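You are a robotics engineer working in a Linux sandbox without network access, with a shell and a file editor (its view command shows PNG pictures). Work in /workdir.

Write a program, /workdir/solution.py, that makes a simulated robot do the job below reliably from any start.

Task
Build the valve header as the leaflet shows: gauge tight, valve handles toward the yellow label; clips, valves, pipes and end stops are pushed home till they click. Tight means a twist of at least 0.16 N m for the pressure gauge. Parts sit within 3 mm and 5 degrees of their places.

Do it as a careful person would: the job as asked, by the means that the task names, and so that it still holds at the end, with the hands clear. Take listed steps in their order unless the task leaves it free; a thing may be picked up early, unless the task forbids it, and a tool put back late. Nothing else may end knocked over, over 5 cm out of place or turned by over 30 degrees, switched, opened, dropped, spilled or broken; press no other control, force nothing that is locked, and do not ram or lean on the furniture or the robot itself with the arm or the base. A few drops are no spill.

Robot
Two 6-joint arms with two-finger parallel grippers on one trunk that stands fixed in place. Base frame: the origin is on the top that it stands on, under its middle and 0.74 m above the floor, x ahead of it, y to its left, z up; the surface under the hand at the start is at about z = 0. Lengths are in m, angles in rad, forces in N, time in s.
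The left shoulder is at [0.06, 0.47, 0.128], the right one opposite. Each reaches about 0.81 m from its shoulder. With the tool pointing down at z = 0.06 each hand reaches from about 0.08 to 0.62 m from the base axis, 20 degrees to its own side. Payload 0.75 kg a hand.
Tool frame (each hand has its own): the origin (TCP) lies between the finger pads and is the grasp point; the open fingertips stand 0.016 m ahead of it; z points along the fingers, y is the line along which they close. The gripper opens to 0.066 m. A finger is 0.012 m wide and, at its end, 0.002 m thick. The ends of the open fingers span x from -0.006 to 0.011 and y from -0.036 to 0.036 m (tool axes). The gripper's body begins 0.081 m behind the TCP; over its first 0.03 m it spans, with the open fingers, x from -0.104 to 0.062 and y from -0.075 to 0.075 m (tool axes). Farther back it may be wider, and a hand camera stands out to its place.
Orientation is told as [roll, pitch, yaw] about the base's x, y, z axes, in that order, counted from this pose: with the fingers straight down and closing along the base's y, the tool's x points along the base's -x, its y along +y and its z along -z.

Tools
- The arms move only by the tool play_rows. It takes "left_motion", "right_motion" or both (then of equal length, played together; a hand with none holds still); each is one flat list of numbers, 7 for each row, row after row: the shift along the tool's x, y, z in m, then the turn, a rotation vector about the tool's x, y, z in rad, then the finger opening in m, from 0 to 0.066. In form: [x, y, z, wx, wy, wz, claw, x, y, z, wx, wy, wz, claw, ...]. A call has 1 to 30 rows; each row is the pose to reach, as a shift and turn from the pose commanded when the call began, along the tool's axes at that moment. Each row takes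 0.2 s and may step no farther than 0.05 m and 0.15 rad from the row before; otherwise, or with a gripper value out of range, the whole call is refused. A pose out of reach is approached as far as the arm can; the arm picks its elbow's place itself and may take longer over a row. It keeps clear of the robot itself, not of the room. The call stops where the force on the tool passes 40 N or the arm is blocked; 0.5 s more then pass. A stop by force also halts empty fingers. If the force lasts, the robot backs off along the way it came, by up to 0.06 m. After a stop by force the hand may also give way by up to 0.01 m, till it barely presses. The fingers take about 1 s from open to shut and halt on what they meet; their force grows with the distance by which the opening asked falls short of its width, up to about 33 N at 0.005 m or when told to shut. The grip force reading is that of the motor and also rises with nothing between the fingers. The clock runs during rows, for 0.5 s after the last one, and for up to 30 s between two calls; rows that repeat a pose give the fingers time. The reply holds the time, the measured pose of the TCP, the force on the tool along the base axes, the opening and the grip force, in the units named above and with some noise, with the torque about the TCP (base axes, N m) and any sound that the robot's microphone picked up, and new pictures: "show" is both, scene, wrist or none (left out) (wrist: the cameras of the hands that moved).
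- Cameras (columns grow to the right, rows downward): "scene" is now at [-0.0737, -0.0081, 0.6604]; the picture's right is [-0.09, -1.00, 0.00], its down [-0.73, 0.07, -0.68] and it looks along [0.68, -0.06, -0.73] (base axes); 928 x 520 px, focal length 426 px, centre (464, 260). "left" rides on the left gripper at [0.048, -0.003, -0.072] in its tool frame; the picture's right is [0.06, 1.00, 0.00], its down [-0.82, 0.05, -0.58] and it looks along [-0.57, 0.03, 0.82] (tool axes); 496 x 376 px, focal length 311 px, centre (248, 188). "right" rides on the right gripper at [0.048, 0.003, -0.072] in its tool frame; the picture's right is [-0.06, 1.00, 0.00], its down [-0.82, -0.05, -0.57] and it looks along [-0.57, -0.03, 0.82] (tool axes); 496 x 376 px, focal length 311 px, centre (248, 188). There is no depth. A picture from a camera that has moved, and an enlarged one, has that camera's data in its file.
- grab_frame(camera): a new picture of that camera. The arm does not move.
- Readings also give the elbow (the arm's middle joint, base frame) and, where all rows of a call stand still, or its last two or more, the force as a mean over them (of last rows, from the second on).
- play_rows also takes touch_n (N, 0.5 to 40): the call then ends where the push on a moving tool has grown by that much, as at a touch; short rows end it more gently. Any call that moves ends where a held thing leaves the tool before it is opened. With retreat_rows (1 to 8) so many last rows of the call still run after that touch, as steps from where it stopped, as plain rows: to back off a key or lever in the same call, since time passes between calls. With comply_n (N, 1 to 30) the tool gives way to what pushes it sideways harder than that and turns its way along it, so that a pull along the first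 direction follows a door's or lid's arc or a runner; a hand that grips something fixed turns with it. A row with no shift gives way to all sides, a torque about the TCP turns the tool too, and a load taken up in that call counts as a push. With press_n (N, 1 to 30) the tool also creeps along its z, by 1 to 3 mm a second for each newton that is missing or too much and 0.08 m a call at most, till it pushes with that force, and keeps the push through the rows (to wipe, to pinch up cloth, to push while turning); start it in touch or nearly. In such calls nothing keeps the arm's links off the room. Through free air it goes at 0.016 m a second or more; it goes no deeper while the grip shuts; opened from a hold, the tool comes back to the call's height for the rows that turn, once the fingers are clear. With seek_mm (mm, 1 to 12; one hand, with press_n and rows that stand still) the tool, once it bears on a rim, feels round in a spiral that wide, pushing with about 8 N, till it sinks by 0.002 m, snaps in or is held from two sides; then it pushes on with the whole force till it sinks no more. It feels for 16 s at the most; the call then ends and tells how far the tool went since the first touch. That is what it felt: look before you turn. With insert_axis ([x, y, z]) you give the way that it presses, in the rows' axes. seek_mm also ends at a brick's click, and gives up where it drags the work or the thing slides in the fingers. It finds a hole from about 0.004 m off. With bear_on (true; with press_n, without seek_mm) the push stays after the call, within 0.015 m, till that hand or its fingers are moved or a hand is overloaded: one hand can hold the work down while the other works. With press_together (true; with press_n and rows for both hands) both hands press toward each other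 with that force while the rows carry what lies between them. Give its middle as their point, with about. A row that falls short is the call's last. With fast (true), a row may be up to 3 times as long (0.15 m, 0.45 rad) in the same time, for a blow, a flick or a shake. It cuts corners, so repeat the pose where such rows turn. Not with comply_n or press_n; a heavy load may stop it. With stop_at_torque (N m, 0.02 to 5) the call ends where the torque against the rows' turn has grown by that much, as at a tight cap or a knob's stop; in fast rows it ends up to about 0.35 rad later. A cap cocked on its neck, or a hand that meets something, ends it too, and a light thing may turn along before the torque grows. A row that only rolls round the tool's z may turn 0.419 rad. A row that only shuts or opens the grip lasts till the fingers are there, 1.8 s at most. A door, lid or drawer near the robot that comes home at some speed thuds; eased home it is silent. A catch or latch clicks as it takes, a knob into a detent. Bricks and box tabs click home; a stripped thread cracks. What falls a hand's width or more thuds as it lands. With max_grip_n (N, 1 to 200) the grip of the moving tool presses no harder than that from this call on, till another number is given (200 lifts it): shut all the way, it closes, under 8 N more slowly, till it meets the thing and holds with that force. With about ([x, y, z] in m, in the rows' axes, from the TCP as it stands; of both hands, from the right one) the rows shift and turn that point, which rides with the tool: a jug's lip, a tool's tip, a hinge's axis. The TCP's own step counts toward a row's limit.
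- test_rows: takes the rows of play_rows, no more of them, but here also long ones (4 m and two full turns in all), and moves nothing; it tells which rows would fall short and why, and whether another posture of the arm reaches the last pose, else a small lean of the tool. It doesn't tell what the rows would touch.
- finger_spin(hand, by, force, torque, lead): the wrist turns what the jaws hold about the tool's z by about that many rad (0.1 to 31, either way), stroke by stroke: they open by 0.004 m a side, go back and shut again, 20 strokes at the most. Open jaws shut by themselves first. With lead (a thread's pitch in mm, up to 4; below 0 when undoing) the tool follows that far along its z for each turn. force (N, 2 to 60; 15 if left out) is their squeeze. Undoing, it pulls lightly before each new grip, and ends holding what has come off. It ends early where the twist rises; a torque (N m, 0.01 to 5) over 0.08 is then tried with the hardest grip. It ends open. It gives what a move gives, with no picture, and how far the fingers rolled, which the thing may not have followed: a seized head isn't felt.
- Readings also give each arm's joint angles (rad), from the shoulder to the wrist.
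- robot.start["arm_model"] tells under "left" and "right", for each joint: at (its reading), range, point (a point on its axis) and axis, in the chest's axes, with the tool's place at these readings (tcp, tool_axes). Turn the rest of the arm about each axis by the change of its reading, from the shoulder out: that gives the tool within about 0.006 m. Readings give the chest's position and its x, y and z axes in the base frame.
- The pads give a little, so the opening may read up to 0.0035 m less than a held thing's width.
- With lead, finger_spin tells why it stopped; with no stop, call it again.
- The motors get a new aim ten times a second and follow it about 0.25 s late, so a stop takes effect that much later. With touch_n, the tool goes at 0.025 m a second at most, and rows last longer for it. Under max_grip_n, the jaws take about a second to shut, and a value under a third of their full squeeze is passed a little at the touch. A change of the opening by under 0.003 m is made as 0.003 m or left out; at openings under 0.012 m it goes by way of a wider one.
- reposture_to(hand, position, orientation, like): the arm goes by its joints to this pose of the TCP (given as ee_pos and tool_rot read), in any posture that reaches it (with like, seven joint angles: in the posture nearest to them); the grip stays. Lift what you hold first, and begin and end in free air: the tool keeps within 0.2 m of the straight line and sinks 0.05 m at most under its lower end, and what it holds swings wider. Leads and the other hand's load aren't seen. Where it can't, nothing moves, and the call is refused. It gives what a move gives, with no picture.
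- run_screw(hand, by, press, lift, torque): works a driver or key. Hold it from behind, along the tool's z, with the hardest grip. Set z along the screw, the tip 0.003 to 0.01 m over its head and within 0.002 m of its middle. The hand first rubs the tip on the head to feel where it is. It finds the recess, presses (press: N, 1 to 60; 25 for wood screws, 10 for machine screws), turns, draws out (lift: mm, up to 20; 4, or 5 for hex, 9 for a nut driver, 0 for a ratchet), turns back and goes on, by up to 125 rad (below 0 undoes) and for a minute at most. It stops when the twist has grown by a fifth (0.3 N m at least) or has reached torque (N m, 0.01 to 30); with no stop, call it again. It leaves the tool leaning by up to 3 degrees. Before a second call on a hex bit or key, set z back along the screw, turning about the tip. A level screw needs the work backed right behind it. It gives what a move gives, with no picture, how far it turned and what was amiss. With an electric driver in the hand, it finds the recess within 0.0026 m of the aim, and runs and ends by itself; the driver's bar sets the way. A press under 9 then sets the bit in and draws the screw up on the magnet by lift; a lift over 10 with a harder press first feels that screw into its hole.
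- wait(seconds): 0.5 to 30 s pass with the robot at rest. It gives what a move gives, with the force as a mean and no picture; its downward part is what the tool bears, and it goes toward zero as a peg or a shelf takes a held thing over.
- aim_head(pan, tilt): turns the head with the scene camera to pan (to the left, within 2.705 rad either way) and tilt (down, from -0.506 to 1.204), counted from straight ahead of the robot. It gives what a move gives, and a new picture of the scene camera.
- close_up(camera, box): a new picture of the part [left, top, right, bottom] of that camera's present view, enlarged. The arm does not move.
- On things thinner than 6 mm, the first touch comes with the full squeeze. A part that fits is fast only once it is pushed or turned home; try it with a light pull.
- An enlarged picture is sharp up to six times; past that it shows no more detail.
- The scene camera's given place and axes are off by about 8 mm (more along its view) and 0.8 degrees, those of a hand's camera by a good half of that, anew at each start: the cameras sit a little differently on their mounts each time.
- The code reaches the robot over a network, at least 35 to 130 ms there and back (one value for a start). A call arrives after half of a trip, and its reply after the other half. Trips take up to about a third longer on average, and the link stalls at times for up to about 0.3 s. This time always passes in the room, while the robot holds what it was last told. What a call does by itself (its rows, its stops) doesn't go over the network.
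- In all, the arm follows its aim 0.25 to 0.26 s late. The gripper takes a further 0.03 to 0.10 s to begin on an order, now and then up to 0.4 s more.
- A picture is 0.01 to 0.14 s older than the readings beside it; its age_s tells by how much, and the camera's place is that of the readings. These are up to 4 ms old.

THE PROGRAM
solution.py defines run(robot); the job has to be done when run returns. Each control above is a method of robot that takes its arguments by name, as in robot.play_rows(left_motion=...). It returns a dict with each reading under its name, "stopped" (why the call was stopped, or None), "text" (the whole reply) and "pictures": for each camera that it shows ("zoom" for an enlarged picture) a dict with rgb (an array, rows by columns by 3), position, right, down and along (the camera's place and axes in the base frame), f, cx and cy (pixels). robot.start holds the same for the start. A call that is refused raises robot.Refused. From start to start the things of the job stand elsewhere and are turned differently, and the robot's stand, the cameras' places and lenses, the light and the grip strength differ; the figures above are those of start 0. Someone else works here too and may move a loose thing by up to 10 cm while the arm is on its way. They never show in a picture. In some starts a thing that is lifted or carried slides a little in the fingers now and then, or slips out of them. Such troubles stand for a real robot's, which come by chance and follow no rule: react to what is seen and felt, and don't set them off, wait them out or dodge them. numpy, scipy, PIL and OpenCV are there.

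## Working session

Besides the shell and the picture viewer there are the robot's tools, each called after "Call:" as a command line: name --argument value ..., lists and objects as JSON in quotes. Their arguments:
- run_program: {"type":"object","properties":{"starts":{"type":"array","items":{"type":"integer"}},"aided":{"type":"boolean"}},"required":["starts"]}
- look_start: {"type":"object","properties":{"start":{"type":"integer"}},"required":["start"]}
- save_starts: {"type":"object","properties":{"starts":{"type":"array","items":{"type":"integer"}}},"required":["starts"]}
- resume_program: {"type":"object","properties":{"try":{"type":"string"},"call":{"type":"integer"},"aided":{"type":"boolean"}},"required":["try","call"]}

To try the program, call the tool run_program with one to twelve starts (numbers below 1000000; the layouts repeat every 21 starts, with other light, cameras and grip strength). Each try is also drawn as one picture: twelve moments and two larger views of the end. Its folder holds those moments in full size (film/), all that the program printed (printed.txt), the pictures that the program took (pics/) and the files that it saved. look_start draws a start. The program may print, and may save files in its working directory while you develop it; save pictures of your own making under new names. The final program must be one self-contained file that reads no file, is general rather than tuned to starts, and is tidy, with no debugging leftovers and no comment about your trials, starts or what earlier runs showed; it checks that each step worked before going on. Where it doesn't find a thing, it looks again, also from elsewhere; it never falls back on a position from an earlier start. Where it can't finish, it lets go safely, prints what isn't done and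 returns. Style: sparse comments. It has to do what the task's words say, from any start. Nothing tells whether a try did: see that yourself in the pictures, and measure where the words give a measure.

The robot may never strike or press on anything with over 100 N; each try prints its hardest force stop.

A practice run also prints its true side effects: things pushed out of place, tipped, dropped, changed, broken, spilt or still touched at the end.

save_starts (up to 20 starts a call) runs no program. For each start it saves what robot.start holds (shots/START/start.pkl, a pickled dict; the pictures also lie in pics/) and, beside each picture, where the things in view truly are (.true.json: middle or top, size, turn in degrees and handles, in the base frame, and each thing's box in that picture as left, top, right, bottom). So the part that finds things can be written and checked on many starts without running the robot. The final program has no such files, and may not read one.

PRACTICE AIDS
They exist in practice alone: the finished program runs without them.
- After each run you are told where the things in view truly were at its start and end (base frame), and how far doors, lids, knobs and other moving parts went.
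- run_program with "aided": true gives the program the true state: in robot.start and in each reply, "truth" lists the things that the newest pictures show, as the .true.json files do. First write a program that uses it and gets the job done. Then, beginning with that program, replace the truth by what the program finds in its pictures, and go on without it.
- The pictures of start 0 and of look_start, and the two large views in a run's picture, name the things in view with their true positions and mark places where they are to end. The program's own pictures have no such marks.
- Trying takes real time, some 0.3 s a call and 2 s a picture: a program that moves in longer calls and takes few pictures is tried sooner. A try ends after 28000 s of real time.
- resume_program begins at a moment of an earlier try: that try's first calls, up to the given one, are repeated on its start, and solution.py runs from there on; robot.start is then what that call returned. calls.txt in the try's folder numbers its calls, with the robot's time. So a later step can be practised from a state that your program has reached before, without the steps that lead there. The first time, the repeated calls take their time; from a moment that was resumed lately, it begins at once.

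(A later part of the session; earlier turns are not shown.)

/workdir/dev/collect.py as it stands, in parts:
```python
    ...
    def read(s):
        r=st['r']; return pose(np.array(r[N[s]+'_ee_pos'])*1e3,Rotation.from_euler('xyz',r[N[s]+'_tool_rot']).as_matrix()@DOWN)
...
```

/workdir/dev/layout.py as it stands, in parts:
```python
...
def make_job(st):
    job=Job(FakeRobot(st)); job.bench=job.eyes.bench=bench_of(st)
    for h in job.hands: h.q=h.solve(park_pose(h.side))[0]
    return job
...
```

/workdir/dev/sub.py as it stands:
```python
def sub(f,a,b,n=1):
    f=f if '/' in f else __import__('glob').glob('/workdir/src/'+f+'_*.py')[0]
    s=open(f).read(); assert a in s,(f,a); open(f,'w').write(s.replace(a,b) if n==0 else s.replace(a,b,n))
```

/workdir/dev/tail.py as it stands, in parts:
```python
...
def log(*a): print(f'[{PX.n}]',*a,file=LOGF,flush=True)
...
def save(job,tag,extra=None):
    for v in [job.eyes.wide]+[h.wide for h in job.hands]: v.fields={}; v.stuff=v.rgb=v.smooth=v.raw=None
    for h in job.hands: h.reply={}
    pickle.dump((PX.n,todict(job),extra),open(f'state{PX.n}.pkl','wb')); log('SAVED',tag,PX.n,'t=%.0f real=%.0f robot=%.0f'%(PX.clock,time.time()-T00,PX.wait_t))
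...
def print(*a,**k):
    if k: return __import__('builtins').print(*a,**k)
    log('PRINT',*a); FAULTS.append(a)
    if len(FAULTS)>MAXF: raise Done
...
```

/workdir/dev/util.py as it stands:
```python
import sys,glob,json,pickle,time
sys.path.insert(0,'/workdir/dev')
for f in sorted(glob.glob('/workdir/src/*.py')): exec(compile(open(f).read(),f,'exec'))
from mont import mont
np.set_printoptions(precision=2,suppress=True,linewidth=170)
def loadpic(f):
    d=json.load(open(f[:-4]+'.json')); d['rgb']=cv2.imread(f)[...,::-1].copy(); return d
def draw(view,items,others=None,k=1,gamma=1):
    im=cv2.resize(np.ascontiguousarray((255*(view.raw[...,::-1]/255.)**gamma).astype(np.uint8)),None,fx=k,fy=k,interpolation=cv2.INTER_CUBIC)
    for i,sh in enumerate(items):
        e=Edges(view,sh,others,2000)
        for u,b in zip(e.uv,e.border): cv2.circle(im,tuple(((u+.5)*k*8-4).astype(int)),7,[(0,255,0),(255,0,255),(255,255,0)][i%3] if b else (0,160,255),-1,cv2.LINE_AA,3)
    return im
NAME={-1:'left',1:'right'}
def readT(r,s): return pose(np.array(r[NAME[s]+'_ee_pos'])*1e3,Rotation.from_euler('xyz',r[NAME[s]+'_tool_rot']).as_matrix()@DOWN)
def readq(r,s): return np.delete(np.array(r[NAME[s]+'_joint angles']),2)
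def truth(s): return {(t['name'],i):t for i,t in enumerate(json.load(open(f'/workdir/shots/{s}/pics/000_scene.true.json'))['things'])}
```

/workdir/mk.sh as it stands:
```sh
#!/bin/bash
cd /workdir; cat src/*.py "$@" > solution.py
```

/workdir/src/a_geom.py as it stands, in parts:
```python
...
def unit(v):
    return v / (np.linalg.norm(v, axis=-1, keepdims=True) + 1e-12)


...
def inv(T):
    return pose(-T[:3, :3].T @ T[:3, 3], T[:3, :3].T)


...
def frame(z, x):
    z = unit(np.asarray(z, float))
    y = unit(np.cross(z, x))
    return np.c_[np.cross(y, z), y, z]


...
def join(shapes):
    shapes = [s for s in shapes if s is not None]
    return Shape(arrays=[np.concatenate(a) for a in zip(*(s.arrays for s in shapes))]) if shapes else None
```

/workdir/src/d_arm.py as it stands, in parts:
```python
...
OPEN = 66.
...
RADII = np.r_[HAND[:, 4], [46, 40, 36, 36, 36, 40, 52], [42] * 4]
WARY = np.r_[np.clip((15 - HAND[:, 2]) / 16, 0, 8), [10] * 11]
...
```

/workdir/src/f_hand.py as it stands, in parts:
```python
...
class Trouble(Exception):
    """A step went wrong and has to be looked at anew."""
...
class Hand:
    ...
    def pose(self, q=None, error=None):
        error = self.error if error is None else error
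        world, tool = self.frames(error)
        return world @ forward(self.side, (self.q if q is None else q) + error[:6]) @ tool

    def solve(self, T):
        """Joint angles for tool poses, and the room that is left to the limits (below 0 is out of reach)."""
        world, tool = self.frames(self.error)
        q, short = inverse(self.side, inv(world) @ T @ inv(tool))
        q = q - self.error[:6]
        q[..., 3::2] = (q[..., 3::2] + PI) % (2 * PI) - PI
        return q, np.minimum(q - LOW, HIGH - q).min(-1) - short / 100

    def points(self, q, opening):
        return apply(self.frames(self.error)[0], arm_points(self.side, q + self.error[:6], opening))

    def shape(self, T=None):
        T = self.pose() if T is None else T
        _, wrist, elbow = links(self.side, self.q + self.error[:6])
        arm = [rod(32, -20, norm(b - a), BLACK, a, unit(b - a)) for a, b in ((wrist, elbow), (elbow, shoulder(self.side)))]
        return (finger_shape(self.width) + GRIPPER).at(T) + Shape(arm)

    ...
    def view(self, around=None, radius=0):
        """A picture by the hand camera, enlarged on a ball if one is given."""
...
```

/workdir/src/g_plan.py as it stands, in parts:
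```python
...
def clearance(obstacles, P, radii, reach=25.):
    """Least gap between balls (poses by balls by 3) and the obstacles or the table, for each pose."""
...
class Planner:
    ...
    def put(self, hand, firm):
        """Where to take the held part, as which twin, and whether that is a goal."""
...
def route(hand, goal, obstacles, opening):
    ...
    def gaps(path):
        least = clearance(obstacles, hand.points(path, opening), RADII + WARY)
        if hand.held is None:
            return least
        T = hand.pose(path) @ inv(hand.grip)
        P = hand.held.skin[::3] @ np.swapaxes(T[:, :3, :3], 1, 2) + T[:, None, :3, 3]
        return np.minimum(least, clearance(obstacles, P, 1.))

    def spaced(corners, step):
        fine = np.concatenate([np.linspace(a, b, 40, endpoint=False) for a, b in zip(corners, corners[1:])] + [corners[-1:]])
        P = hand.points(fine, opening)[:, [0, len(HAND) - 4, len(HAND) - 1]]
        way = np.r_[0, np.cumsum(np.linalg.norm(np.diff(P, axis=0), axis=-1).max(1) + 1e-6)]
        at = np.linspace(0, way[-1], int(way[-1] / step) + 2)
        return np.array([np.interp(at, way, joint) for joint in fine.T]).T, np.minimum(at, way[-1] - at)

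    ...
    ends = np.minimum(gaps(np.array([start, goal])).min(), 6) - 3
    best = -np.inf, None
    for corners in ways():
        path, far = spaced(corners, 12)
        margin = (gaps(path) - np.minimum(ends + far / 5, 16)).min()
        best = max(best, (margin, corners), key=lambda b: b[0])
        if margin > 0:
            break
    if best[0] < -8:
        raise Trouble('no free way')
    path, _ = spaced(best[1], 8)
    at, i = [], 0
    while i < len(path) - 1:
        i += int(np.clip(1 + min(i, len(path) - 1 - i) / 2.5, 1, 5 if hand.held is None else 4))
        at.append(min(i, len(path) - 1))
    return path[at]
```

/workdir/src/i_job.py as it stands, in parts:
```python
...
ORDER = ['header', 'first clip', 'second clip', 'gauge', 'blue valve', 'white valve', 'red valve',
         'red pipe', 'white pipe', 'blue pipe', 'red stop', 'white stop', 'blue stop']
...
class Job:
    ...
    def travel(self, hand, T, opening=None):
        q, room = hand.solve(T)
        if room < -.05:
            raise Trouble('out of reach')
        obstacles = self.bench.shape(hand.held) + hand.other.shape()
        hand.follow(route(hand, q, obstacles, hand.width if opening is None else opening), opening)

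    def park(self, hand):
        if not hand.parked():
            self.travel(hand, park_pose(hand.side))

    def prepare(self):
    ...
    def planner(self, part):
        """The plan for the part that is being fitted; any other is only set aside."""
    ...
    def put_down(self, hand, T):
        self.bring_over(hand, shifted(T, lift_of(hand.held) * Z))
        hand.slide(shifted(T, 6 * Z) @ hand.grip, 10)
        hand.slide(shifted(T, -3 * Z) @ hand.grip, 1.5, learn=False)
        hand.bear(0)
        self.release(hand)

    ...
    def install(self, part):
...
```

```bash
cd /workdir; cat > /tmp/e4.py <<'E'
exec(open('dev/sub.py').read())
sub('g','''    if best[0] < -8:
        raise Trouble('no free way')
    path, _ = spaced(best[1], 8)
''','''    path, _ = spaced(best[1], 8)
    if best[0] < -8 and gaps(path).min() < 0:
        raise Trouble('no free way')
''')
E
python3 /tmp/e4.py; cat > dev/full.py <<'E'
def finish(job):
    for name in ORDER:
        part=job.bench[name]
        if not part.home:
            job.install(part); save(job,name)
def leaflet_pose(job):
    c=job.bench.clutter[-1 if job.bench.clutter[0].c[0][2]<50 else 0].c[0]; h=job.hands[int(c[1]<0)]; r=np.random.default_rng(1); best=None
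    for _ in range(4000):
        e=np.array([r.uniform(330,480),c[1]+r.uniform(-220,220),r.uniform(220,400)])
        T=pose(e,frame(c-e,r.normal(size=3)))@inv(h.lens); q,room=h.solve(T)
        if room>.15 and T[2,3]>150 and clearance(job.bench.shape(),h.points(q[None],OPEN),RADII+WARY)[0]>15:
            s=unit(e-c)@np.array([.86,0,.5])
            if best is None or s>best[0]: best=(s,T)
    return h,best
def leaflet(job):
    h,best=leaflet_pose(job)
    try:
        if best: job.travel(h,best[1],OPEN); cv2.imwrite('leaflet.png',h.view().raw[...,::-1])
    except Trouble as e: log('leaflet',e)
    job.park(h)
def main(robot):
    job=Job(robot); job.prepare(); leaflet(job); save(job,'prep'); finish(job)
E
cat > /tmp/t2.py <<'E'
import sys; sys.argv=['x']
__name__='t'
exec(open('/workdir/dev/layout.py').read()); exec(open('/workdir/dev/full.py').read())
for st in (0,2,9,16):
    job=make_job(st); h,b=leaflet_pose(job); print(st,b and (b[0],b[1][:3,3]))
E
(python3 dev/layout.py 2 > /tmp/l1 2>&1 &) ; python3 /tmp/t2.py; python3 dev/layout.py 9; cat /tmp/l1
```

```text
0 (np.float64(0.9946745654118595), array([305.66, -19.98, 205.42]))
2 (np.float64(0.9943806859380961), array([366.57, 147.35, 226.31]))
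9 (np.float64(0.994448469417169), array([322.11,   8.83, 208.02]))
16 (np.float64(0.9946745654118595), array([305.66, -47.29, 205.42]))
9 my50 |he 4:l16/45/1.6 |fc 0:l45/0/1.4 |sc 12:r45/56/1.7 |ga 6:l50/69/2.2 |bv 11:r62>r37/53/1.3 |wv 5:r24/75/1.7 |rv 9:r37>r37/68/1.8 |rp 1:l16/39/1.2 |wp 0:l16/28/1.2 |bp 0:l16/17/1.2 |rs 10:r24/45/1.3 |ws 1:l24/34/1.2 |bs 4:r24/39/0.7 75s
```

```bash
cd /workdir; cat /tmp/l1; cat >> src/i_job.py <<'E'

    def give_up(self):
        """Sets down whatever is held and takes the hands away."""
        self.current = None
        for hand in self.hands:
            try:
                if hand.held is not None:
                    T, twin, _ = self.planner(hand.held).put(hand, True)
                    hand.grip = twin @ hand.grip
                    self.put_down(hand, T)
                self.park(hand)
            except (Trouble, self.robot.Refused) as why:
                print(f'{hand.name} hand: {why}')


def run(robot):
    job = Job(robot)
    try:
        job.prepare()
        for name in ORDER:
            job.install(job.bench[name])
    except (Trouble, robot.Refused) as why:
        print(why)
        job.give_up()
    missing = [name for name in ORDER if not job.bench[name].home]
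    print('Not done: ' + ', '.join(missing) if missing else 'The valve header is built.')
E
./mk.sh dev/tail.py dev/full.py; python3 -c "import solution"; rm -f log.txt servo.pkl episodes.pkl
```

```text
2 my50 |he 10:r16/45/1.5 |fc 3:l45/23/1.7 |sc 1:r45/23/1.4 |ga 2:l50/56/1.9 |bv 5:r24/75/1.5 |wv 11:r62>r37/53/1.5 |rv 0:r37/23/1.2 |rp 19:l16>r16/51/1.4 |wp 1:l16/45/1.5 |bp 0:l16/28/1.4 |rs 21:r24>r24/34/1.2 |ws 3:l24/39/1.4 |bs 4:r24/39/0.7 82s
```

Call:
run_program --starts '[44,45,46,47,49,51,52,60]' --aided true

```text
start 44: the program ran to its end; ended at 253 s after 112 calls; force stops 1, the hardest at 40 N; side effects: none; picture: runs/037_start44/film.png
truly, at the start (base frame, m): brass header middle [0.575, 0.041, 0.039], turned 90.0 degrees; saddle clip middle [0.496, -0.232, 0.024], turned 131.0 degrees; saddle clip middle [0.64, 0.295, 0.016], turned 89.0 degrees; pressure gauge middle [0.354, 0.359, 0.025], turned 148.0 degrees; red push-fit valve middle [0.527, -0.185, 0.045], turned 90.0 degrees; white push-fit valve middle [0.472, -0.169, 0.024], turned 178.0 degrees; blue push-fit valve middle [0.386, -0.212, 0.024], turned -52.0 degrees; red pipe length middle [0.52, 0.285, 0.057], turned 90.0 degrees; white pipe length middle [0.445, 0.285, 0.057], turned 90.0 degrees; blue pipe length middle [0.37, 0.285, 0.057], turned 90.0 degrees; red end stop middle [0.672, -0.035, 0.011], turned -67.0 degrees; white end stop middle [0.479, 0.416, 0.011], turned -64.0 degrees; blue end stop middle [0.391, -0.297, 0.025], turned 128.0 degrees; leaflet middle [0.186, 0.146, 0.133], turned 88.0 degrees; header mount middle [0.425, 0.05, 0.042], turned 90.0 degrees; valve header board middle [0.485, 0.05, 0.016], turned 90.0 degrees
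truly, at the end (base frame, m): brass header middle [0.424, 0.041, 0.066], turned 90.0 degrees; saddle clip middle [0.496, -0.232, 0.024], turned 131.0 degrees; saddle clip middle [0.64, 0.295, 0.016], turned 89.0 degrees; pressure gauge middle [0.354, 0.359, 0.025], turned 148.0 degrees; red push-fit valve middle [0.527, -0.185, 0.045], turned 90.0 degrees; white push-fit valve middle [0.472, -0.169, 0.024], turned 178.0 degrees; blue push-fit valve middle [0.386, -0.212, 0.024], turned -52.0 degrees; red pipe length middle [0.52, 0.285, 0.057], turned 90.0 degrees; white pipe length middle [0.445, 0.285, 0.057], turned 90.0 degrees; blue pipe length middle [0.37, 0.285, 0.057], turned 90.0 degrees; red end stop middle [0.672, -0.035, 0.011], turned -67.0 degrees; white end stop middle [0.479, 0.416, 0.011], turned -64.0 degrees; blue end stop middle [0.391, -0.297, 0.025], turned 128.0 degrees; scrap tray middle [0.3, 0.495, 0.013], turned 90.0 degrees

start 45: the program did not end by itself; ended at 12 s after 10 calls; force stops 0; side effects: none; picture: runs/037_start45/film.png
truly, at the start (base frame, m): brass header middle [0.602, -0.031, 0.039], turned -97.0 degrees; saddle clip middle [0.505, -0.343, 0.024], turned 177.0 degrees; saddle clip middle [0.552, 0.254, 0.024], turned 165.0 degrees; pressure gauge middle [0.58, 0.166, 0.025], turned -101.0 degrees; red push-fit valve middle [0.462, -0.308, 0.024], turned -64.0 degrees; white push-fit valve middle [0.594, -0.325, 0.024], turned 47.0 degrees; blue push-fit valve middle [0.306, -0.13, 0.019], turned 148.0 degrees; red pipe length middle [0.52, 0.185, 0.057], turned 90.0 degrees; white pipe length middle [0.445, 0.185, 0.057], turned 90.0 degrees; blue pipe length middle [0.37, 0.185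, 0.057], turned 90.0 degrees; red end stop middle [0.395, -0.444, 0.011], turned 89.0 degrees; white end stop middle [0.528, 0.355, 0.011], turned -92.0 degrees; blue end stop middle [0.665, -0.264, 0.012], turned 93.0 degrees; leaflet middle [0.176, -0.058, 0.133], turned 87.0 degrees; header mount middle [0.425, -0.05, 0.042], turned 90.0 degrees; valve header board middle [0.485, -0.05, 0.016], turned 90.0 degrees
truly, at the end (base frame, m): brass header middle [0.602, -0.031, 0.039], turned -97.0 degrees; saddle clip middle [0.505, -0.343, 0.024], turned 177.0 degrees; saddle clip middle [0.552, 0.254, 0.024], turned 165.0 degrees; pressure gauge middle [0.58, 0.166, 0.025], turned -101.0 degrees; red push-fit valve middle [0.462, -0.308, 0.024], turned -64.0 degrees; white push-fit valve middle [0.594, -0.325, 0.024], turned 47.0 degrees; blue push-fit valve middle [0.306, -0.13, 0.019], turned 148.0 degrees; red pipe length middle [0.52, 0.185, 0.057], turned 90.0 degrees; white pipe length middle [0.445, 0.185, 0.057], turned 90.0 degrees; blue pipe length middle [0.37, 0.185, 0.057], turned 90.0 degrees; red end stop middle [0.395, -0.444, 0.011], turned 89.0 degrees; white end stop middle [0.528, 0.355, 0.011], turned -92.0 degrees; blue end stop middle [0.665, -0.264, 0.012], turned 93.0 degrees; scrap tray middle [0.3, 0.395, 0.013], turned 90.0 degrees

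start 46: the program ran to its end; ended at 204 s after 102 calls; force stops 0; side effects: manifold pipe red on the floor; picture: runs/037_start46/film.png
truly, at the start (base frame, m): brass header middle [0.575, 0.041, 0.039], turned 90.0 degrees; saddle clip middle [0.639, -0.181, 0.016], turned -70.0 degrees; saddle clip middle [0.563, 0.321, 0.024], turned -178.0 degrees; pressure gauge middle [0.519, 0.201, 0.025], turned -136.0 degrees; red push-fit valve middle [0.632, -0.005, 0.024], turned -43.0 degrees; white push-fit valve middle [0.499, -0.244, 0.024], turned -42.0 degrees; blue push-fit valve middle [0.328, 0.11, 0.023], turned -179.0 degrees; red pipe length middle [0.52, 0.285, 0.057], turned 90.0 degrees; white pipe length middle [0.445, 0.285, 0.057], turned 90.0 degrees; blue pipe length middle [0.37, 0.285, 0.057], turned 90.0 degrees; red end stop middle [0.642, -0.252, 0.025], turned -25.0 degrees; white end stop middle [0.41, 0.282, 0.025], turned 90.0 degrees; blue end stop middle [0.497, -0.322, 0.012], turned 179.0 degrees; leaflet middle [0.167, 0.143, 0.133], turned 93.0 degrees; header mount middle [0.425, 0.05, 0.042], turned 90.0 degrees; scrap tray middle [0.3, 0.495, 0.013], turned 90.0 degrees
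truly, at the end (base frame, m): brass header middle [0.516, 0.239, 0.048], turned -99.0 degrees; saddle clip middle [0.64, -0.181, 0.016], turned -70.0 degrees; saddle clip middle [0.574, 0.327, 0.024], turned -158.0 degrees; pressure gauge middle [0.522, 0.195, 0.025], turned -131.0 degrees; red push-fit valve middle [0.632, -0.005, 0.024], turned -43.0 degrees; white push-fit valve middle [0.499, -0.244, 0.024], turned -42.0 degrees; blue push-fit valve middle [0.328, 0.11, 0.023], turned -179.0 degrees; white pipe length middle [0.445, 0.285, 0.057], turned 90.0 degrees; blue pipe length middle [0.37, 0.285, 0.057], turned 90.0 degrees; red end stop middle [0.642, -0.252, 0.025], turned -25.0 degrees; white end stop middle [0.41, 0.282, 0.025], turned 90.0 degrees; blue end stop middle [0.497, -0.322, 0.012], turned 179.0 degrees; scrap tray middle [0.3, 0.495, 0.013], turned 90.0 degrees

start 47: the program ran to its end; ended at 184 s after 82 calls; force stops 1, the hardest at 40 N; side effects: none; picture: runs/037_start47/film.png
truly, at the start (base frame, m): brass header middle [0.575, 0.041, 0.039], turned 90.0 degrees; saddle clip middle [0.502, -0.154, 0.024], turned -70.0 degrees; saddle clip middle [0.595, 0.316, 0.024], turned 104.0 degrees; pressure gauge middle [0.628, 0.165, 0.025], turned -95.0 degrees; red push-fit valve middle [0.528, -0.098, 0.024], turned -52.0 degrees; white push-fit valve middle [0.522, -0.226, 0.024], turned -173.0 degrees; blue push-fit valve middle [0.332, -0.124, 0.023], turned -179.0 degrees; red pipe length middle [0.52, 0.285, 0.057], turned 90.0 degrees; white pipe length middle [0.445, 0.285, 0.057], turned 90.0 degrees; blue pipe length middle [0.37, 0.285, 0.057], turned 90.0 degrees; red end stop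 middle [0.39, -0.35, 0.011], turned 122.0 degrees; white end stop middle [0.491, 0.331, 0.025], turned 103.0 degrees; blue end stop middle [0.641, -0.268, 0.025], turned 21.0 degrees; leaflet middle [0.203, 0.12, 0.133], turned 90.0 degrees; header mount middle [0.425, 0.05, 0.042], turned 90.0 degrees; valve header board middle [0.485, 0.05, 0.016], turned 90.0 degrees
truly, at the end (base frame, m): brass header middle [0.548, 0.469, 0.032], turned -109.0 degrees; saddle clip middle [0.502, -0.154, 0.024], turned -70.0 degrees; saddle clip middle [0.489, 0.368, 0.024], turned 162.0 degrees; pressure gauge middle [0.628, 0.165, 0.025], turned -95.0 degrees; red push-fit valve middle [0.528, -0.097, 0.024], turned -50.0 degrees; white push-fit valve middle [0.522, -0.226, 0.024], turned -173.0 degrees; blue push-fit valve middle [0.332, -0.124, 0.023], turned -179.0 degrees; red pipe length middle [0.52, 0.285, 0.057], turned 90.0 degrees; white pipe length middle [0.445, 0.285, 0.057], turned 90.0 degrees; blue pipe length middle [0.37, 0.285, 0.057], turned 90.0 degrees; red end stop middle [0.39, -0.35, 0.011], turned 122.0 degrees; white end stop middle [0.471, 0.325, 0.025], turned 103.0 degrees; blue end stop middle [0.641, -0.268, 0.025], turned 21.0 degrees; scrap tray middle [0.3, 0.495, 0.013], turned 90.0 degrees; valve header board middle [0.485, 0.05, 0.016], turned 90.0 degrees; header mount middle [0.425, 0.05, 0.042], turned 90.0 degrees

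start 49: the program ran to its end; ended at 1308 s after 672 calls; force stops 0; side effects: none; picture: runs/037_start49/film.png
truly, at the start (base frame, m): brass header middle [0.575, 0.041, 0.039], turned 90.0 degrees; saddle clip middle [0.631, 0.023, 0.024], turned -148.0 degrees; saddle clip middle [0.542, 0.342, 0.024], turned -68.0 degrees; pressure gauge middle [0.6, 0.36, 0.049], turned 90.0 degrees; red push-fit valve middle [0.522, -0.081, 0.024], turned 134.0 degrees; white push-fit valve middle [0.462, -0.255, 0.024], turned -157.0 degrees; blue push-fit valve middle [0.329, -0.136, 0.024], turned -170.0 degrees; red pipe length middle [0.52, 0.285, 0.057], turned 90.0 degrees; white pipe length middle [0.445, 0.285, 0.057], turned 90.0 degrees; blue pipe length middle [0.37, 0.285, 0.057], turned 90.0 degrees; red end stop middle [0.368, -0.379, 0.012], turned 167.0 degrees; white end stop middle [0.47, 0.389, 0.025], turned -104.0 degrees; blue end stop middle [0.344, -0.357, 0.011], turned -168.0 degrees; leaflet middle [0.19, 0.029, 0.133], turned 89.0 degrees; header mount middle [0.425, 0.05, 0.042], turned 90.0 degrees; valve header board middle [0.485, 0.05, 0.016], turned 90.0 degrees
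truly, at the end (base frame, m): brass header middle [0.426, 0.041, 0.066], turned 89.0 degrees; saddle clip middle [0.425, -0.075, 0.068], turned -91.0 degrees; saddle clip middle [0.427, 0.175, 0.068], turned -90.0 degrees; pressure gauge middle [0.427, 0.136, 0.107], turned -90.0 degrees; red push-fit valve middle [0.433, -0.028, 0.105], turned 88.0 degrees; white push-fit valve middle [0.433, 0.027, 0.105], turned 88.0 degrees; blue push-fit valve middle [0.433, 0.082, 0.105], turned 89.0 degrees; red pipe length middle [0.426, -0.027, 0.16], turned 135.0 degrees; white pipe length middle [0.426, 0.027, 0.16], turned 0.0 degrees; blue pipe length middle [0.426, 0.082, 0.16], turned 150.0 degrees; red end stop middle [0.426, -0.027, 0.198], turned 152.0 degrees; white end stop middle [0.426, 0.028, 0.198], turned -58.0 degrees; blue end stop middle [0.425, 0.083, 0.198], turned -152.0 degrees; scrap tray middle [0.3, 0.495, 0.013], turned 90.0 degrees

start 51: the program ran to its end; ended at 303 s after 157 calls; force stops 0; side effects: none; picture: runs/037_start51/film.png
truly, at the start (base frame, m): brass header middle [0.575, 0.041, 0.039], turned 90.0 degrees; saddle clip middle [0.629, -0.025, 0.024], turned 75.0 degrees; saddle clip middle [0.52, 0.179, 0.024], turned -150.0 degrees; pressure gauge middle [0.57, 0.3, 0.025], turned 107.0 degrees; red push-fit valve middle [0.621, -0.248, 0.024], turned -136.0 degrees; white push-fit valve middle [0.466, -0.235, 0.024], turned -63.0 degrees; blue push-fit valve middle [0.364, -0.211, 0.024], turned 75.0 degrees; red pipe length middle [0.52, 0.285, 0.057], turned 90.0 degrees; white pipe length middle [0.445, 0.285, 0.057], turned 90.0 degrees; blue pipe length middle [0.37, 0.285, 0.057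], turned 90.0 degrees; red end stop middle [0.677, -0.085, 0.011], turned 165.0 degrees; white end stop middle [0.497, 0.422, 0.011], turned -18.0 degrees; blue end stop middle [0.487, -0.314, 0.011], turned -172.0 degrees; leaflet middle [0.175, 0.009, 0.133], turned 89.0 degrees; header mount middle [0.425, 0.05, 0.042], turned 90.0 degrees; valve header board middle [0.485, 0.05, 0.016], turned 90.0 degrees
truly, at the end (base frame, m): brass header middle [0.426, 0.04, 0.066], turned 90.0 degrees; saddle clip middle [0.426, -0.075, 0.068], turned 91.0 degrees; saddle clip middle [0.425, 0.175, 0.068], turned -90.0 degrees; pressure gauge middle [0.57, 0.3, 0.025], turned 107.0 degrees; red push-fit valve middle [0.621, -0.248, 0.024], turned -136.0 degrees; white push-fit valve middle [0.466, -0.235, 0.024], turned -63.0 degrees; blue push-fit valve middle [0.364, -0.211, 0.024], turned 75.0 degrees; red pipe length middle [0.52, 0.285, 0.057], turned 90.0 degrees; white pipe length middle [0.445, 0.285, 0.057], turned 90.0 degrees; blue pipe length middle [0.37, 0.285, 0.057], turned 90.0 degrees; red end stop middle [0.677, -0.085, 0.011], turned 165.0 degrees; white end stop middle [0.497, 0.422, 0.011], turned -18.0 degrees; blue end stop middle [0.487, -0.314, 0.011], turned -172.0 degrees; valve header board middle [0.485, 0.05, 0.016], turned 90.0 degrees; header mount middle [0.426, 0.05, 0.042], turned 90.0 degrees; scrap tray middle [0.3, 0.495, 0.013], turned 90.0 degrees

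start 52: the program ran to its end; ended at 187 s after 90 calls; force stops 0; side effects: none; picture: runs/037_start52/film.png
truly, at the start (base frame, m): brass header middle [0.629, -0.014, 0.039], turned -99.0 degrees; saddle clip middle [0.452, -0.242, 0.024], turned -57.0 degrees; saddle clip middle [0.599, 0.246, 0.024], turned 175.0 degrees; pressure gauge middle [0.585, 0.19, 0.025], turned -117.0 degrees; red push-fit valve middle [0.387, -0.255, 0.024], turned -75.0 degrees; white push-fit valve middle [0.561, -0.248, 0.024], turned 127.0 degrees; blue push-fit valve middle [0.331, -0.124, 0.024], turned 80.0 degrees; red pipe length middle [0.52, 0.285, 0.057], turned 90.0 degrees; white pipe length middle [0.445, 0.285, 0.057], turned 90.0 degrees; blue pipe length middle [0.37, 0.285, 0.057], turned 90.0 degrees; red end stop middle [0.445, -0.313, 0.011], turned -26.0 degrees; white end stop middle [0.53, 0.378, 0.025], turned -107.0 degrees; blue end stop middle [0.253, -0.349, 0.012], turned -41.0 degrees; leaflet middle [0.173, 0.05, 0.133], turned 93.0 degrees; header mount middle [0.425, 0.05, 0.042], turned 90.0 degrees; valve header board middle [0.485, 0.05, 0.016], turned 90.0 degrees
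truly, at the end (base frame, m): brass header middle [0.425, 0.041, 0.066], turned 90.0 degrees; saddle clip middle [0.452, -0.242, 0.024], turned -57.0 degrees; saddle clip middle [0.599, 0.246, 0.024], turned 175.0 degrees; pressure gauge middle [0.585, 0.19, 0.025], turned -117.0 degrees; red push-fit valve middle [0.387, -0.255, 0.024], turned -75.0 degrees; white push-fit valve middle [0.561, -0.248, 0.024], turned 127.0 degrees; blue push-fit valve middle [0.331, -0.124, 0.024], turned 80.0 degrees; red pipe length middle [0.52, 0.285, 0.057], turned 90.0 degrees; white pipe length middle [0.445, 0.285, 0.057], turned 90.0 degrees; blue pipe length middle [0.37, 0.285, 0.057], turned 90.0 degrees; red end stop middle [0.445, -0.313, 0.011], turned -26.0 degrees; white end stop middle [0.53, 0.378, 0.025], turned -107.0 degrees; blue end stop middle [0.253, -0.349, 0.012], turned -41.0 degrees; valve header board middle [0.485, 0.05, 0.016], turned 90.0 degrees; header mount middle [0.425, 0.05, 0.042], turned 90.0 degrees; scrap tray middle [0.3, 0.495, 0.013], turned 90.0 degrees

start 60: the program ran to its end; ended at 1143 s after 597 calls; force stops 0; side effects: none; picture: runs/037_start60/film.png
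truly, at the start (base frame, m): brass header middle [0.596, 0.012, 0.039], turned 73.0 degrees; saddle clip middle [0.609, -0.209, 0.024], turned 58.0 degrees; saddle clip middle [0.629, 0.241, 0.024], turned 136.0 degrees; pressure gauge middle [0.6, 0.31, 0.049], turned 90.0 degrees; red push-fit valve middle [0.543, -0.291, 0.024], turned -110.0 degrees; white push-fit valve middle [0.456, -0.279, 0.024], turned 65.0 degrees; blue push-fit valve middle [0.311, -0.254, 0.021], turned -139.0 degrees; red pipe length middle [0.52, 0.235, 0.057], turned 90.0 degrees; white pipe length middle [0.445, 0.235, 0.057], turned 90.0 degrees; blue pipe length middle [0.37, 0.235, 0.057], turned 90.0 degrees; red end stop middle [0.664, -0.291, 0.011], turned -161.0 degrees; white end stop middle [0.47, 0.341, 0.025], turned -102.0 degrees; blue end stop middle [0.534, -0.37, 0.011], turned -20.0 degrees; leaflet middle [0.178, 0.072, 0.133], turned 94.0 degrees; header mount middle [0.425, 0.0, 0.042], turned 90.0 degrees; valve header board middle [0.485, 0.0, 0.016], turned 90.0 degrees
truly, at the end (base frame, m): brass header middle [0.424, -0.009, 0.066], turned 90.0 degrees; saddle clip middle [0.424, -0.124, 0.068], turned 90.0 degrees; saddle clip middle [0.424, 0.126, 0.068], turned 90.0 degrees; pressure gauge middle [0.424, 0.086, 0.107], turned -89.0 degrees; red push-fit valve middle [0.431, -0.077, 0.105], turned 91.0 degrees; white push-fit valve middle [0.431, -0.022, 0.105], turned 92.0 degrees; blue push-fit valve middle [0.431, 0.032, 0.105], turned 88.0 degrees; red pipe length middle [0.424, -0.078, 0.16], turned 121.0 degrees; white pipe length middle [0.424, -0.022, 0.16], turned 135.0 degrees; blue pipe length middle [0.424, 0.032, 0.16], turned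 150.0 degrees; red end stop middle [0.424, -0.078, 0.198], turned -120.0 degrees; white end stop middle [0.424, -0.022, 0.198], turned -72.0 degrees; blue end stop middle [0.424, 0.032, 0.198], turned -20.0 degrees; scrap tray middle [0.3, 0.445, 0.013], turned 90.0 degrees
```

```bash
cd /workdir; for s in 44 45 46 47 51 52; do W=170 dev/S 037_start$s 22; done; cat runs/037_start45/printed.txt | tail -5; tail -5 runs/037_start45/calls.txt | cut -c1-200
```

```text
== 037_start44
[37] SAVED prep 37 t=84 real=331 robot=64
[37] plan header right w 15.8 firm True cost 13.1 z [ 7.1  4.2 -5.6] at [584.2  62.4  30.2] 1s
[46] PRINT header: out of reach
[47]  put True [435.   64.   57.5] z [ 7.2  4.2 -5.6] 0s
[48]    ! play_rows stopped in row 8 (right hand): the force on the tool passed its limit at 40 N (the readings are from after the []
[48] PRINT header: stopped in row 8 (right hand): the force on the tool passed its limit at 40 N (the readings are from after the stop); the commanded pose is now the mea
[49]  put False [ 523. -360.   16.] z [ 4.1 -7.2 -5.6] 1s
[58] plan header right w 15.8 firm True cost 6.7 z [ 6.9 -1.9 -7. ] at [ 522.  -362.5   13.5] 0s
[69]  put True [435.   64.   57.5] z [ 1.8  6.9 -7. ] 0s
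[85]     seek 1.3 [-0.7  0.   1.1][ 0.  -0.4  0.1] F [ 0.8  1.3 -8.5]
[94] NOTE seated header 0.42 0.53 [-0.1  0.1 -1.6][ 0.5 -0.1 -0. ] true[424.  41.  66.] 90.0 0
[94] SAVED header 94 t=195 real=485 robot=204
[94] PRINT first clip: the first clip cannot be taken as it lies
[97] PRINT first clip: the first clip cannot be taken as it lies
[100] PRINT first clip: the first clip cannot be taken as it lies
[103] PRINT first clip: the first clip cannot be taken as it lies
[106] PRINT first clip: the first clip cannot be taken as it lies
[109] PRINT first clip: the first clip cannot be taken as it lies
[112] PRINT first clip: the first clip cannot be taken as it lies
[112] DONE
[112] END t=195 real=577 robot=245
== 037_start45
== 037_start46
[37] SAVED prep 37 t=81 real=327 robot=62
[37] plan header left w 15.8 firm True cost 6.7 z [ 3.5 -6.2 -7. ] at [587.   34.5  31.2] 0s
[49]  put True [439.   38.4  57.5] z [ 3.6 -6.  -7.1] 0s
[52] PRINT header: out of reach
[53]  put False [537.1 460.8  16. ] z [ 5.9  2.9 -7.6] 1s
[54]    ! play_rows stopped in row 28 (left hand): the held thing left the tool; the commanded pose is now the measured one ['heard: thud, thud']
[54] PRINT header: stopped in row 28 (left hand): the held thing left the tool; the commanded pose is now the measured one
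[55]    ! play_rows  ['heard: thud, thud, thud']
[66] PRINT header: the header cannot be taken as it lies
[72] PRINT header: the header cannot be taken as it lies
[78] PRINT header: the header cannot be taken as it lies
[84] PRINT header: the header cannot be taken as it lies
[90] PRINT header: the header cannot be taken as it lies
[96] PRINT header: the header cannot be taken as it lies
[102] PRINT header: the header cannot be taken as it lies
[102] DONE
[102] END t=128 real=519 robot=184
== 037_start47
[35] SAVED prep 35 t=81 real=325 robot=60
[35] plan header left w 15.8 firm True cost 8.3 z [ 3.4 -6.2 -7.1] at [576.7  29.8  30.3] 0s
[47] PRINT header: the load does not come up
[48]  put True [428.7  35.4  57.5] z [ 3.5 -6.2 -7. ] 0s
[49]    ! play_rows stopped in row 3 (left hand): the force on the tool passed its limit at 40 N (the readings are from after the  []
[49] PRINT header: stopped in row 3 (left hand): the force on the tool passed its limit at 40 N (the readings are from after the stop); the commanded pose is now the meas
[50]  put False [537.1 459.2  16. ] z [ 5.  5. -7.] 1s
[60] plan header left w 25.4 firm True cost 5.4 z [ 5.6  1.6 -8.1] at [546.2 463.3  25.3] 0s
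[64] PRINT header: the header does not lie as thought
[74] plan header left w 15.8 firm True cost 16.1 z [-2.1  5.4 -8.1] at [550.9 442.2  27.1] 1s
[77] PRINT header: the header is not to be seen
[78] PRINT header: out of reach
[79] PRINT header: out of reach
[80] PRINT header: out of reach
[81] PRINT header: out of reach
[82] PRINT header: out of reach
[82] DONE
[82] END t=184 real=445 robot=164
== 037_start51
[87]     seek 1.3 [-0.3 -0.4  8.3][-0.2 -0.8  0. ] F [-6.2  5.   3.3]
[88]     seek 2.4 [-0.1 -0.5  7.2][-0.6 -0.7  0.2] F [ 1.5 -0.8  3.2]
[89]     seek 3.5 [-0.9 -0.6  2.2][-0.4 -0.8  0.1] F [-1.5  1.2 -2.6]
[99] NOTE seated first clip 0.41 0.41 [-0.  -0.1 -1.5][-0.1 -0.4 -0. ] true[425. 175.  68.] -90.0 0
[99] SAVED first clip 99 t=206 real=497 robot=235
[99] plan second clip right w 45.0 firm True cost 10.5 z [ 2.3  8.  -5.6] at [632.4 -25.1  26.1] 1s
[105] PRINT second clip: out of reach
[111] plan second clip right w 45.0 firm True cost 15.6 z [ 2.2  8.1 -5.5] at [632.4 -25.1  26.2] 1s
[123]  put True [428.9 -73.6  58.5] z [-0.  8. -6.] 0s
[147] NOTE seated second clip 0.39 0.39 [-0.   0.1 -0.5][ 0.2 -0.3  0.9] true[426. -75.  68.] 91.0 0
[147] SAVED second clip 147 t=286 real=597 robot=325
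[147] plan gauge left w 50.0 firm True cost 6.8 z [-2.2 -5.2 -8.3] at [578.2 301.2  26.5] 0s
[150] PRINT gauge: the gauge does not lie as thought
[151] PRINT gauge: out of reach
[152] PRINT gauge: out of reach
[153] PRINT gauge: out of reach
[154] PRINT gauge: out of reach
[155] PRINT gauge: out of reach
[156] PRINT gauge: out of reach
[157] PRINT gauge: out of reach
[157] DONE
[157] END t=303 real=608 robot=336
== 037_start52
[32] SAVED prep 32 t=76 real=314 robot=70
[32] plan header left w 15.8 firm True cost 19.7 z [ 8.4 -3.8 -3.9] at [630.6 -19.8  30.4] 1s
[43]  put False [537.9 477.9  16. ] z [ 4.6 -7.9 -4. ] 1s
[52] plan header left w 25.4 firm True cost 1.1 z [ 2.8  2.5 -9.2] at [542.6 479.1  22.1] 0s
[62]  put True [429.4  50.3  57.5] z [-0.  -3.9 -9.2] 0s
[79] NOTE seated header 0.44 0.51 [-0.1 -0.  -1.2][ 0.  -0.1  0. ] true[425.  41.  66.] 90.0 0
[79] SAVED header 79 t=166 real=442 robot=186
[79] plan first clip left w 20.0 firm False cost 8.0 z [-0.1 -1.9 -9.8] at [603.2 246.4  26.2] 1s
[82] PRINT first clip: the first clip is not to be seen
[83] PRINT first clip: out of reach
[84] PRINT first clip: out of reach
[85] PRINT first clip: out of reach
[86] PRINT first clip: out of reach
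[87] PRINT first clip: out of reach
[88] PRINT first clip: out of reach
[89] PRINT first clip: out of reach
[90] PRINT first clip: out of reach
[90] DONE
[90] END t=187 real=456 robot=198
6 5.5 s close_up
7 8.7 s close_up
8 10.0 s close_up
9 11.4 s close_up
10 12.2 s close_up
```

```bash
cd /workdir; ls -la runs/037_start45 | head -30; cat runs/037_start45/log.txt; cat runs/037_start45/printed.txt; for s in 44 46 47; do echo == $s; grep -n '^\[\(3[5-9]\|4[0-9]\|5[0-4]\)\]' runs/037_start$s/log.txt | cut -c1-190 | grep -v SAVED; done
```

```text
total 7124
drwxr-xr-x  4 agent agent    4096 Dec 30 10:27 .
drwxr-xr-x 69 agent agent    4096 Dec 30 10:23 ..
-rw-r--r--  1 agent agent     182 Jan  1  1970 calls.txt
-rw-r--r--  1 agent agent       0 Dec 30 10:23 episodes.pkl
drwxr-xr-x  2 agent agent    4096 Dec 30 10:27 film
-rw-r--r--  1 agent agent 1181783 Jan  1  1970 film.png
-rw-r--r--  1 agent agent     175 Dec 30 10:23 log.txt
-rw-r--r--  1 agent agent  837055 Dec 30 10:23 p0003_scene.png
-rw-r--r--  1 agent agent  724823 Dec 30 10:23 p0004_zoom.png
-rw-r--r--  1 agent agent  747165 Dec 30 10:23 p0005_zoom.png
-rw-r--r--  1 agent agent  744628 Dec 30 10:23 p0006_zoom.png
-rw-r--r--  1 agent agent  753854 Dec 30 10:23 p0007_zoom.png
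-rw-r--r--  1 agent agent  713722 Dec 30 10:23 p0008_zoom.png
-rw-r--r--  1 agent agent  720472 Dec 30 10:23 p0009_zoom.png
-rw-r--r--  1 agent agent  723172 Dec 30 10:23 p0010_zoom.png
drwxr-xr-x  2 agent agent    4096 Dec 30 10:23 pics
-rw-r--r--  1 agent agent       0 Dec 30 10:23 printed.txt
-rw-r--r--  1 agent agent       0 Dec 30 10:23 servo.pkl
-rw-r--r--  1 agent agent  102833 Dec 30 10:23 solution.py
[8]   ends blue valve 0.41 0.34 lead 0.07 [9.3 2.1 3. ]
[9]   ends white valve 0.49 0.40 lead 0.09 [ 7.3 -6.8  0.1]
[10]   ends red valve 0.51 0.42 lead 0.08 [-9.  -4.3 -0.1]
== 44
27:[37] plan header right w 15.8 firm True cost 13.1 z [ 7.1  4.2 -5.6] at [584.2  62.4  30.2] 1s
28:[39]   locate right 0.20 n106 [ 0.5 -0.5  0. ][-0.1  0.1 -0.1]
29:[40]   spot header 0.74 [-0.3 -2.2 -0.1][-0.4 -0.3 -1.1]
30:[41]     slide [ 1.1 -2.3  0.2][-0.5 -0.  -0.2] F [-3.9 -4.  -1.5] load 0.0
31:[42]   locate right 0.13 n94 [ 1.3 -0.7  0.5][-0.  -0.  -0.1]
32:[43]   spot header 0.73 [-0.2 -0.2 -0.2][0.4 0.6 0.6]
33:[44]     slide [-1.1  0.5  1.6][0.2 0.2 0. ] F [-2.  -0.5 -1.6] load 0.0
34:[45]     slide [-0.3 -0.3  0.5][ 0.1 -0.   0. ] F [-5.9 -7.  -0.6] load 0.0
35:[46]     jaws 0 -> 15.5 32.8
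36:[46] PRINT header: out of reach
37:[47]  put True [435.   64.   57.5] z [ 7.2  4.2 -5.6] 0s
38:[48]    ! play_rows stopped in row 8 (right hand): the force on the tool passed its limit at 40 N (the readings are from after the []
39:[48] PRINT header: stopped in row 8 (right hand): the force on the tool passed its limit at 40 N (the readings are from after the stop); the commanded pose is now the measured one
40:[49]  put False [ 523. -360.   16.] z [ 4.1 -7.2 -5.6] 1s
41:[51]   grip 0.33 w15.4 [ 7.3  2.  -6.7][-11.2  10.7  -5.5] true[ 500. -374.   50.] 12.0 7
42:[52]   locate right 0.00 n0 [0.1 0.1 0.1][-0. -0.  0.]
43:[53]     slide [ 0.7 -1.8 -6.9][-0.1  0.6  0. ] F [-5.7 -4.2 -4.9] load 0.0
44:[54]     slide [ 1.3 -2.4  0.1][-0.5 -0.1 -0.3] F [-2.  -0.6 -1.9] load 0.0
== 46
27:[37] plan header left w 15.8 firm True cost 6.7 z [ 3.5 -6.2 -7. ] at [587.   34.5  31.2] 0s
28:[40]   locate left 0.47 n237 [ 1.2 -2.7 -0. ][-0.3 -0.3 -0.2]
29:[41]   spot header 0.63 [ 0.6  0.9 -0. ][ 0.6 -0.4 -0. ]
30:[42]     slide [-0.2  2.   1.4][0.  0.3 0.1] F [-9.5  6.7 -0.9] load 0.0
31:[43]   locate left 0.50 n184 [ 0.7 -1.3 -0.6][ 0.  -0.2  0. ]
32:[44]   spot header 0.64 [ 1.1  0.1 -0.1][-0.2 -2.3  0.1]
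33:[45]     slide [ 0.9  1.5 -0.5][-0.  -0.1  0.1] F [ 2.2 -0.3  0.6] load 0.0
34:[46]     jaws 0 -> 15.5 32.8
35:[47]     slide [-0.8 -2.3  0.4][-0.1 -0.  -0. ] F [ 3.8 -1.4  0.8] load 0.0
36:[48]     slide [-0.2 -0.1  0.4][-0.1  0.1  0.3] F [ 2.6 -2.2 -6.4] load 5.3
37:[49]   grip 0.52 w15.5 [-0.3 -0.4  1.6][-0.5  0.8  0.6] true[565.  49.  75.] 90.0 1
38:[49]  put True [439.   38.4  57.5] z [ 3.6 -6.  -7.1] 0s
39:[51]   grip 0.53 w15.1 [-5.1 -3.   5.2][-6.9  3.5  7.1] true[426.  42. 101.] 80.0 3
40:[52]   locate left 0.53 n150 [0.6 1.8 0.7][0.2 0.2 0.4]
41:[52] PRINT header: out of reach
42:[53]  put False [537.1 460.8  16. ] z [ 5.9  2.9 -7.6] 1s
43:[54]    ! play_rows stopped in row 28 (left hand): the held thing left the tool; the commanded pose is now the measured one ['heard: thud, thud']
44:[54] PRINT header: stopped in row 28 (left hand): the held thing left the tool; the commanded pose is now the measured one
== 47
27:[35] plan header left w 15.8 firm True cost 8.3 z [ 3.4 -6.2 -7.1] at [576.7  29.8  30.3] 0s
28:[38]   locate left 0.34 n172 [ 2.6 -0.4  2.3][-0.5 -0.3 -0.3]
29:[39]   spot header 0.55 [ 1.5  0.1 -0. ][-0.1 -0.6 -0.5]
30:[40]     slide [0.6 1.4 0.8][0.1 0.1 0.1] F [-4.5  4.4 -1.7] load 0.0
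31:[41]   locate left 0.25 n108 [ 0.2  0.2 -1.5][-0.  -0.1 -0. ]
32:[42]   spot header 0.59 [-0.7  0.7 -0.1][-0.3 -0.4  0.1]
33:[43]     slide [0.7 0.3 1.6][-0.2  0.1  0.1] F [ 4.3 -1.9  1.1] load 0.0
34:[44]     jaws 0 -> 15.5 31.8
35:[45]     slide [  0.    0.2 -24. ][0.8 1.6 0.3] F [ 24.  -16.  -12.8] load 5.3
36:[46]     slide [  0.    0.8 -23.1][1.2 1.2 0.1] F [ 23.5 -16.3 -15.2] load 5.3
37:[47]     slide [ -1.   -0.1 -22. ][ 0.9  1.5 -0. ] F [ 29.3 -20.9 -13.9] load 5.3
38:[47] PRINT header: the load does not come up
39:[48]  put True [428.7  35.4  57.5] z [ 3.5 -6.2 -7. ] 0s
40:[49]    ! play_rows stopped in row 3 (left hand): the force on the tool passed its limit at 40 N (the readings are from after the  []
41:[49] PRINT header: stopped in row 3 (left hand): the force on the tool passed its limit at 40 N (the readings are from after the stop); the commanded pose is now the measured one
42:[50]  put False [537.1 459.2  16. ] z [ 5.  5. -7.] 1s
43:[53]   grip 0.14 w15.5 [0. 0. 0.][ 0. -0. -0.] true[545. 470.  43.] -107.0 1
44:[54]   locate left 0.08 n8 [-0.1 -0.5 -0.4][-0.2  0.1  0.1]
```

```bash
cd /workdir; python3 dev/mont.py view/a.png 4 0.8 runs/037_start{44,46,47,49,51,52,60}/leaflet.png; nproc; free -g
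```

```text
2
               total        used        free      shared  buff/cache   available
Mem:               3           0           3           0           0           3
Swap:              0           0           0
```

View /workdir/view/a.png

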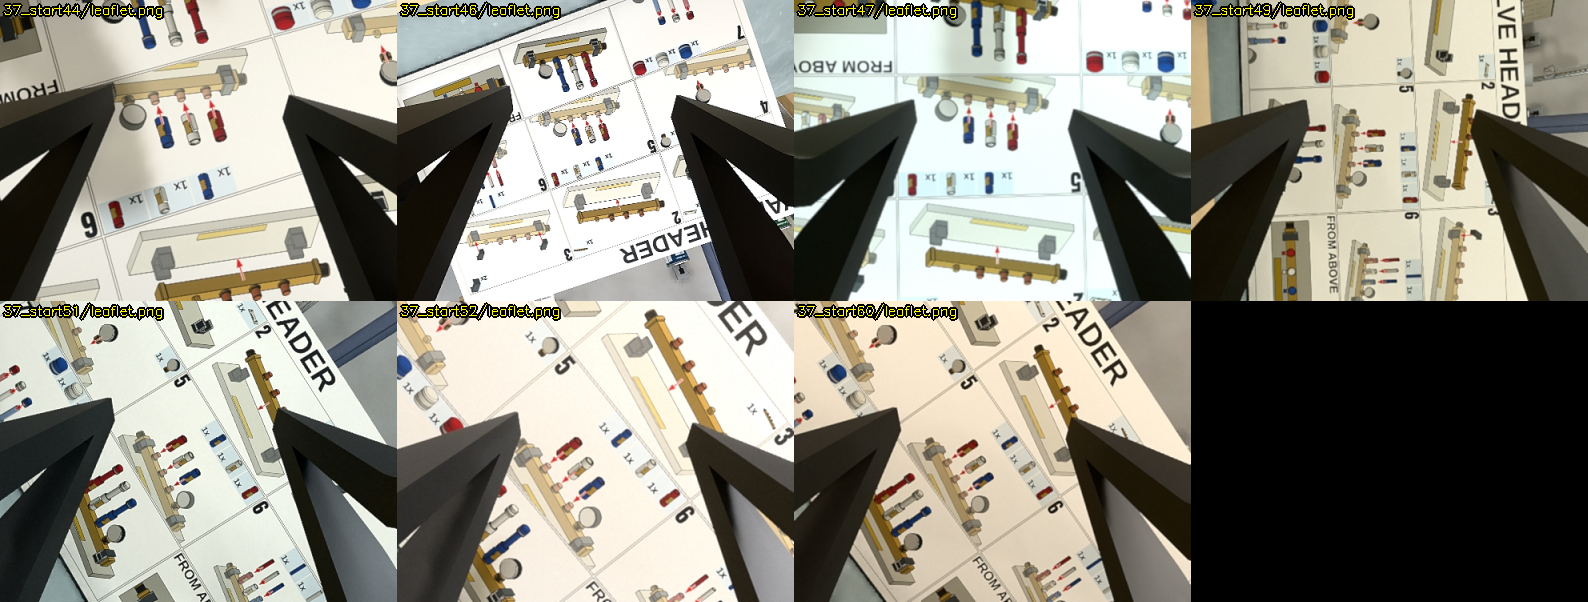

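```bash
cd /workdir; dmesg 2>/dev/null | tail -3; r=runs/037_start46; ls $r/film; python3 dev/mont.py view/a.png 3 1 $r/o0049_grip0.jpg $r/o0051_grip0.jpg $r/o0052_loc0.jpg $r/p0057_zoom.png $r/o0000_bench.jpg runs/037_start47/o0000_bench.jpg; sed -n 45,58p $r/calls.txt
```

```text
00_0s.png
01_11s.png
02_35s.png
03_47s.png
04_62s.png
05_80s.png
06_99s.png
07_119s.png
08_136s.png
09_156s.png
10_187s.png
11_204s.png
45 95.9 s play_rows
46 97.3 s play_rows
47 99.2 s play_rows
48 101.3 s play_rows
49 101.6 s close_up
50 107.5 s play_rows
51 107.8 s close_up
52 108.2 s grab_frame
53 110.9 s play_rows
54 118.7 s play_rows
55 120.1 s play_rows
56 122.5 s play_rows
57 123.4 s reposture_to
58 127.6 s play_rows
```

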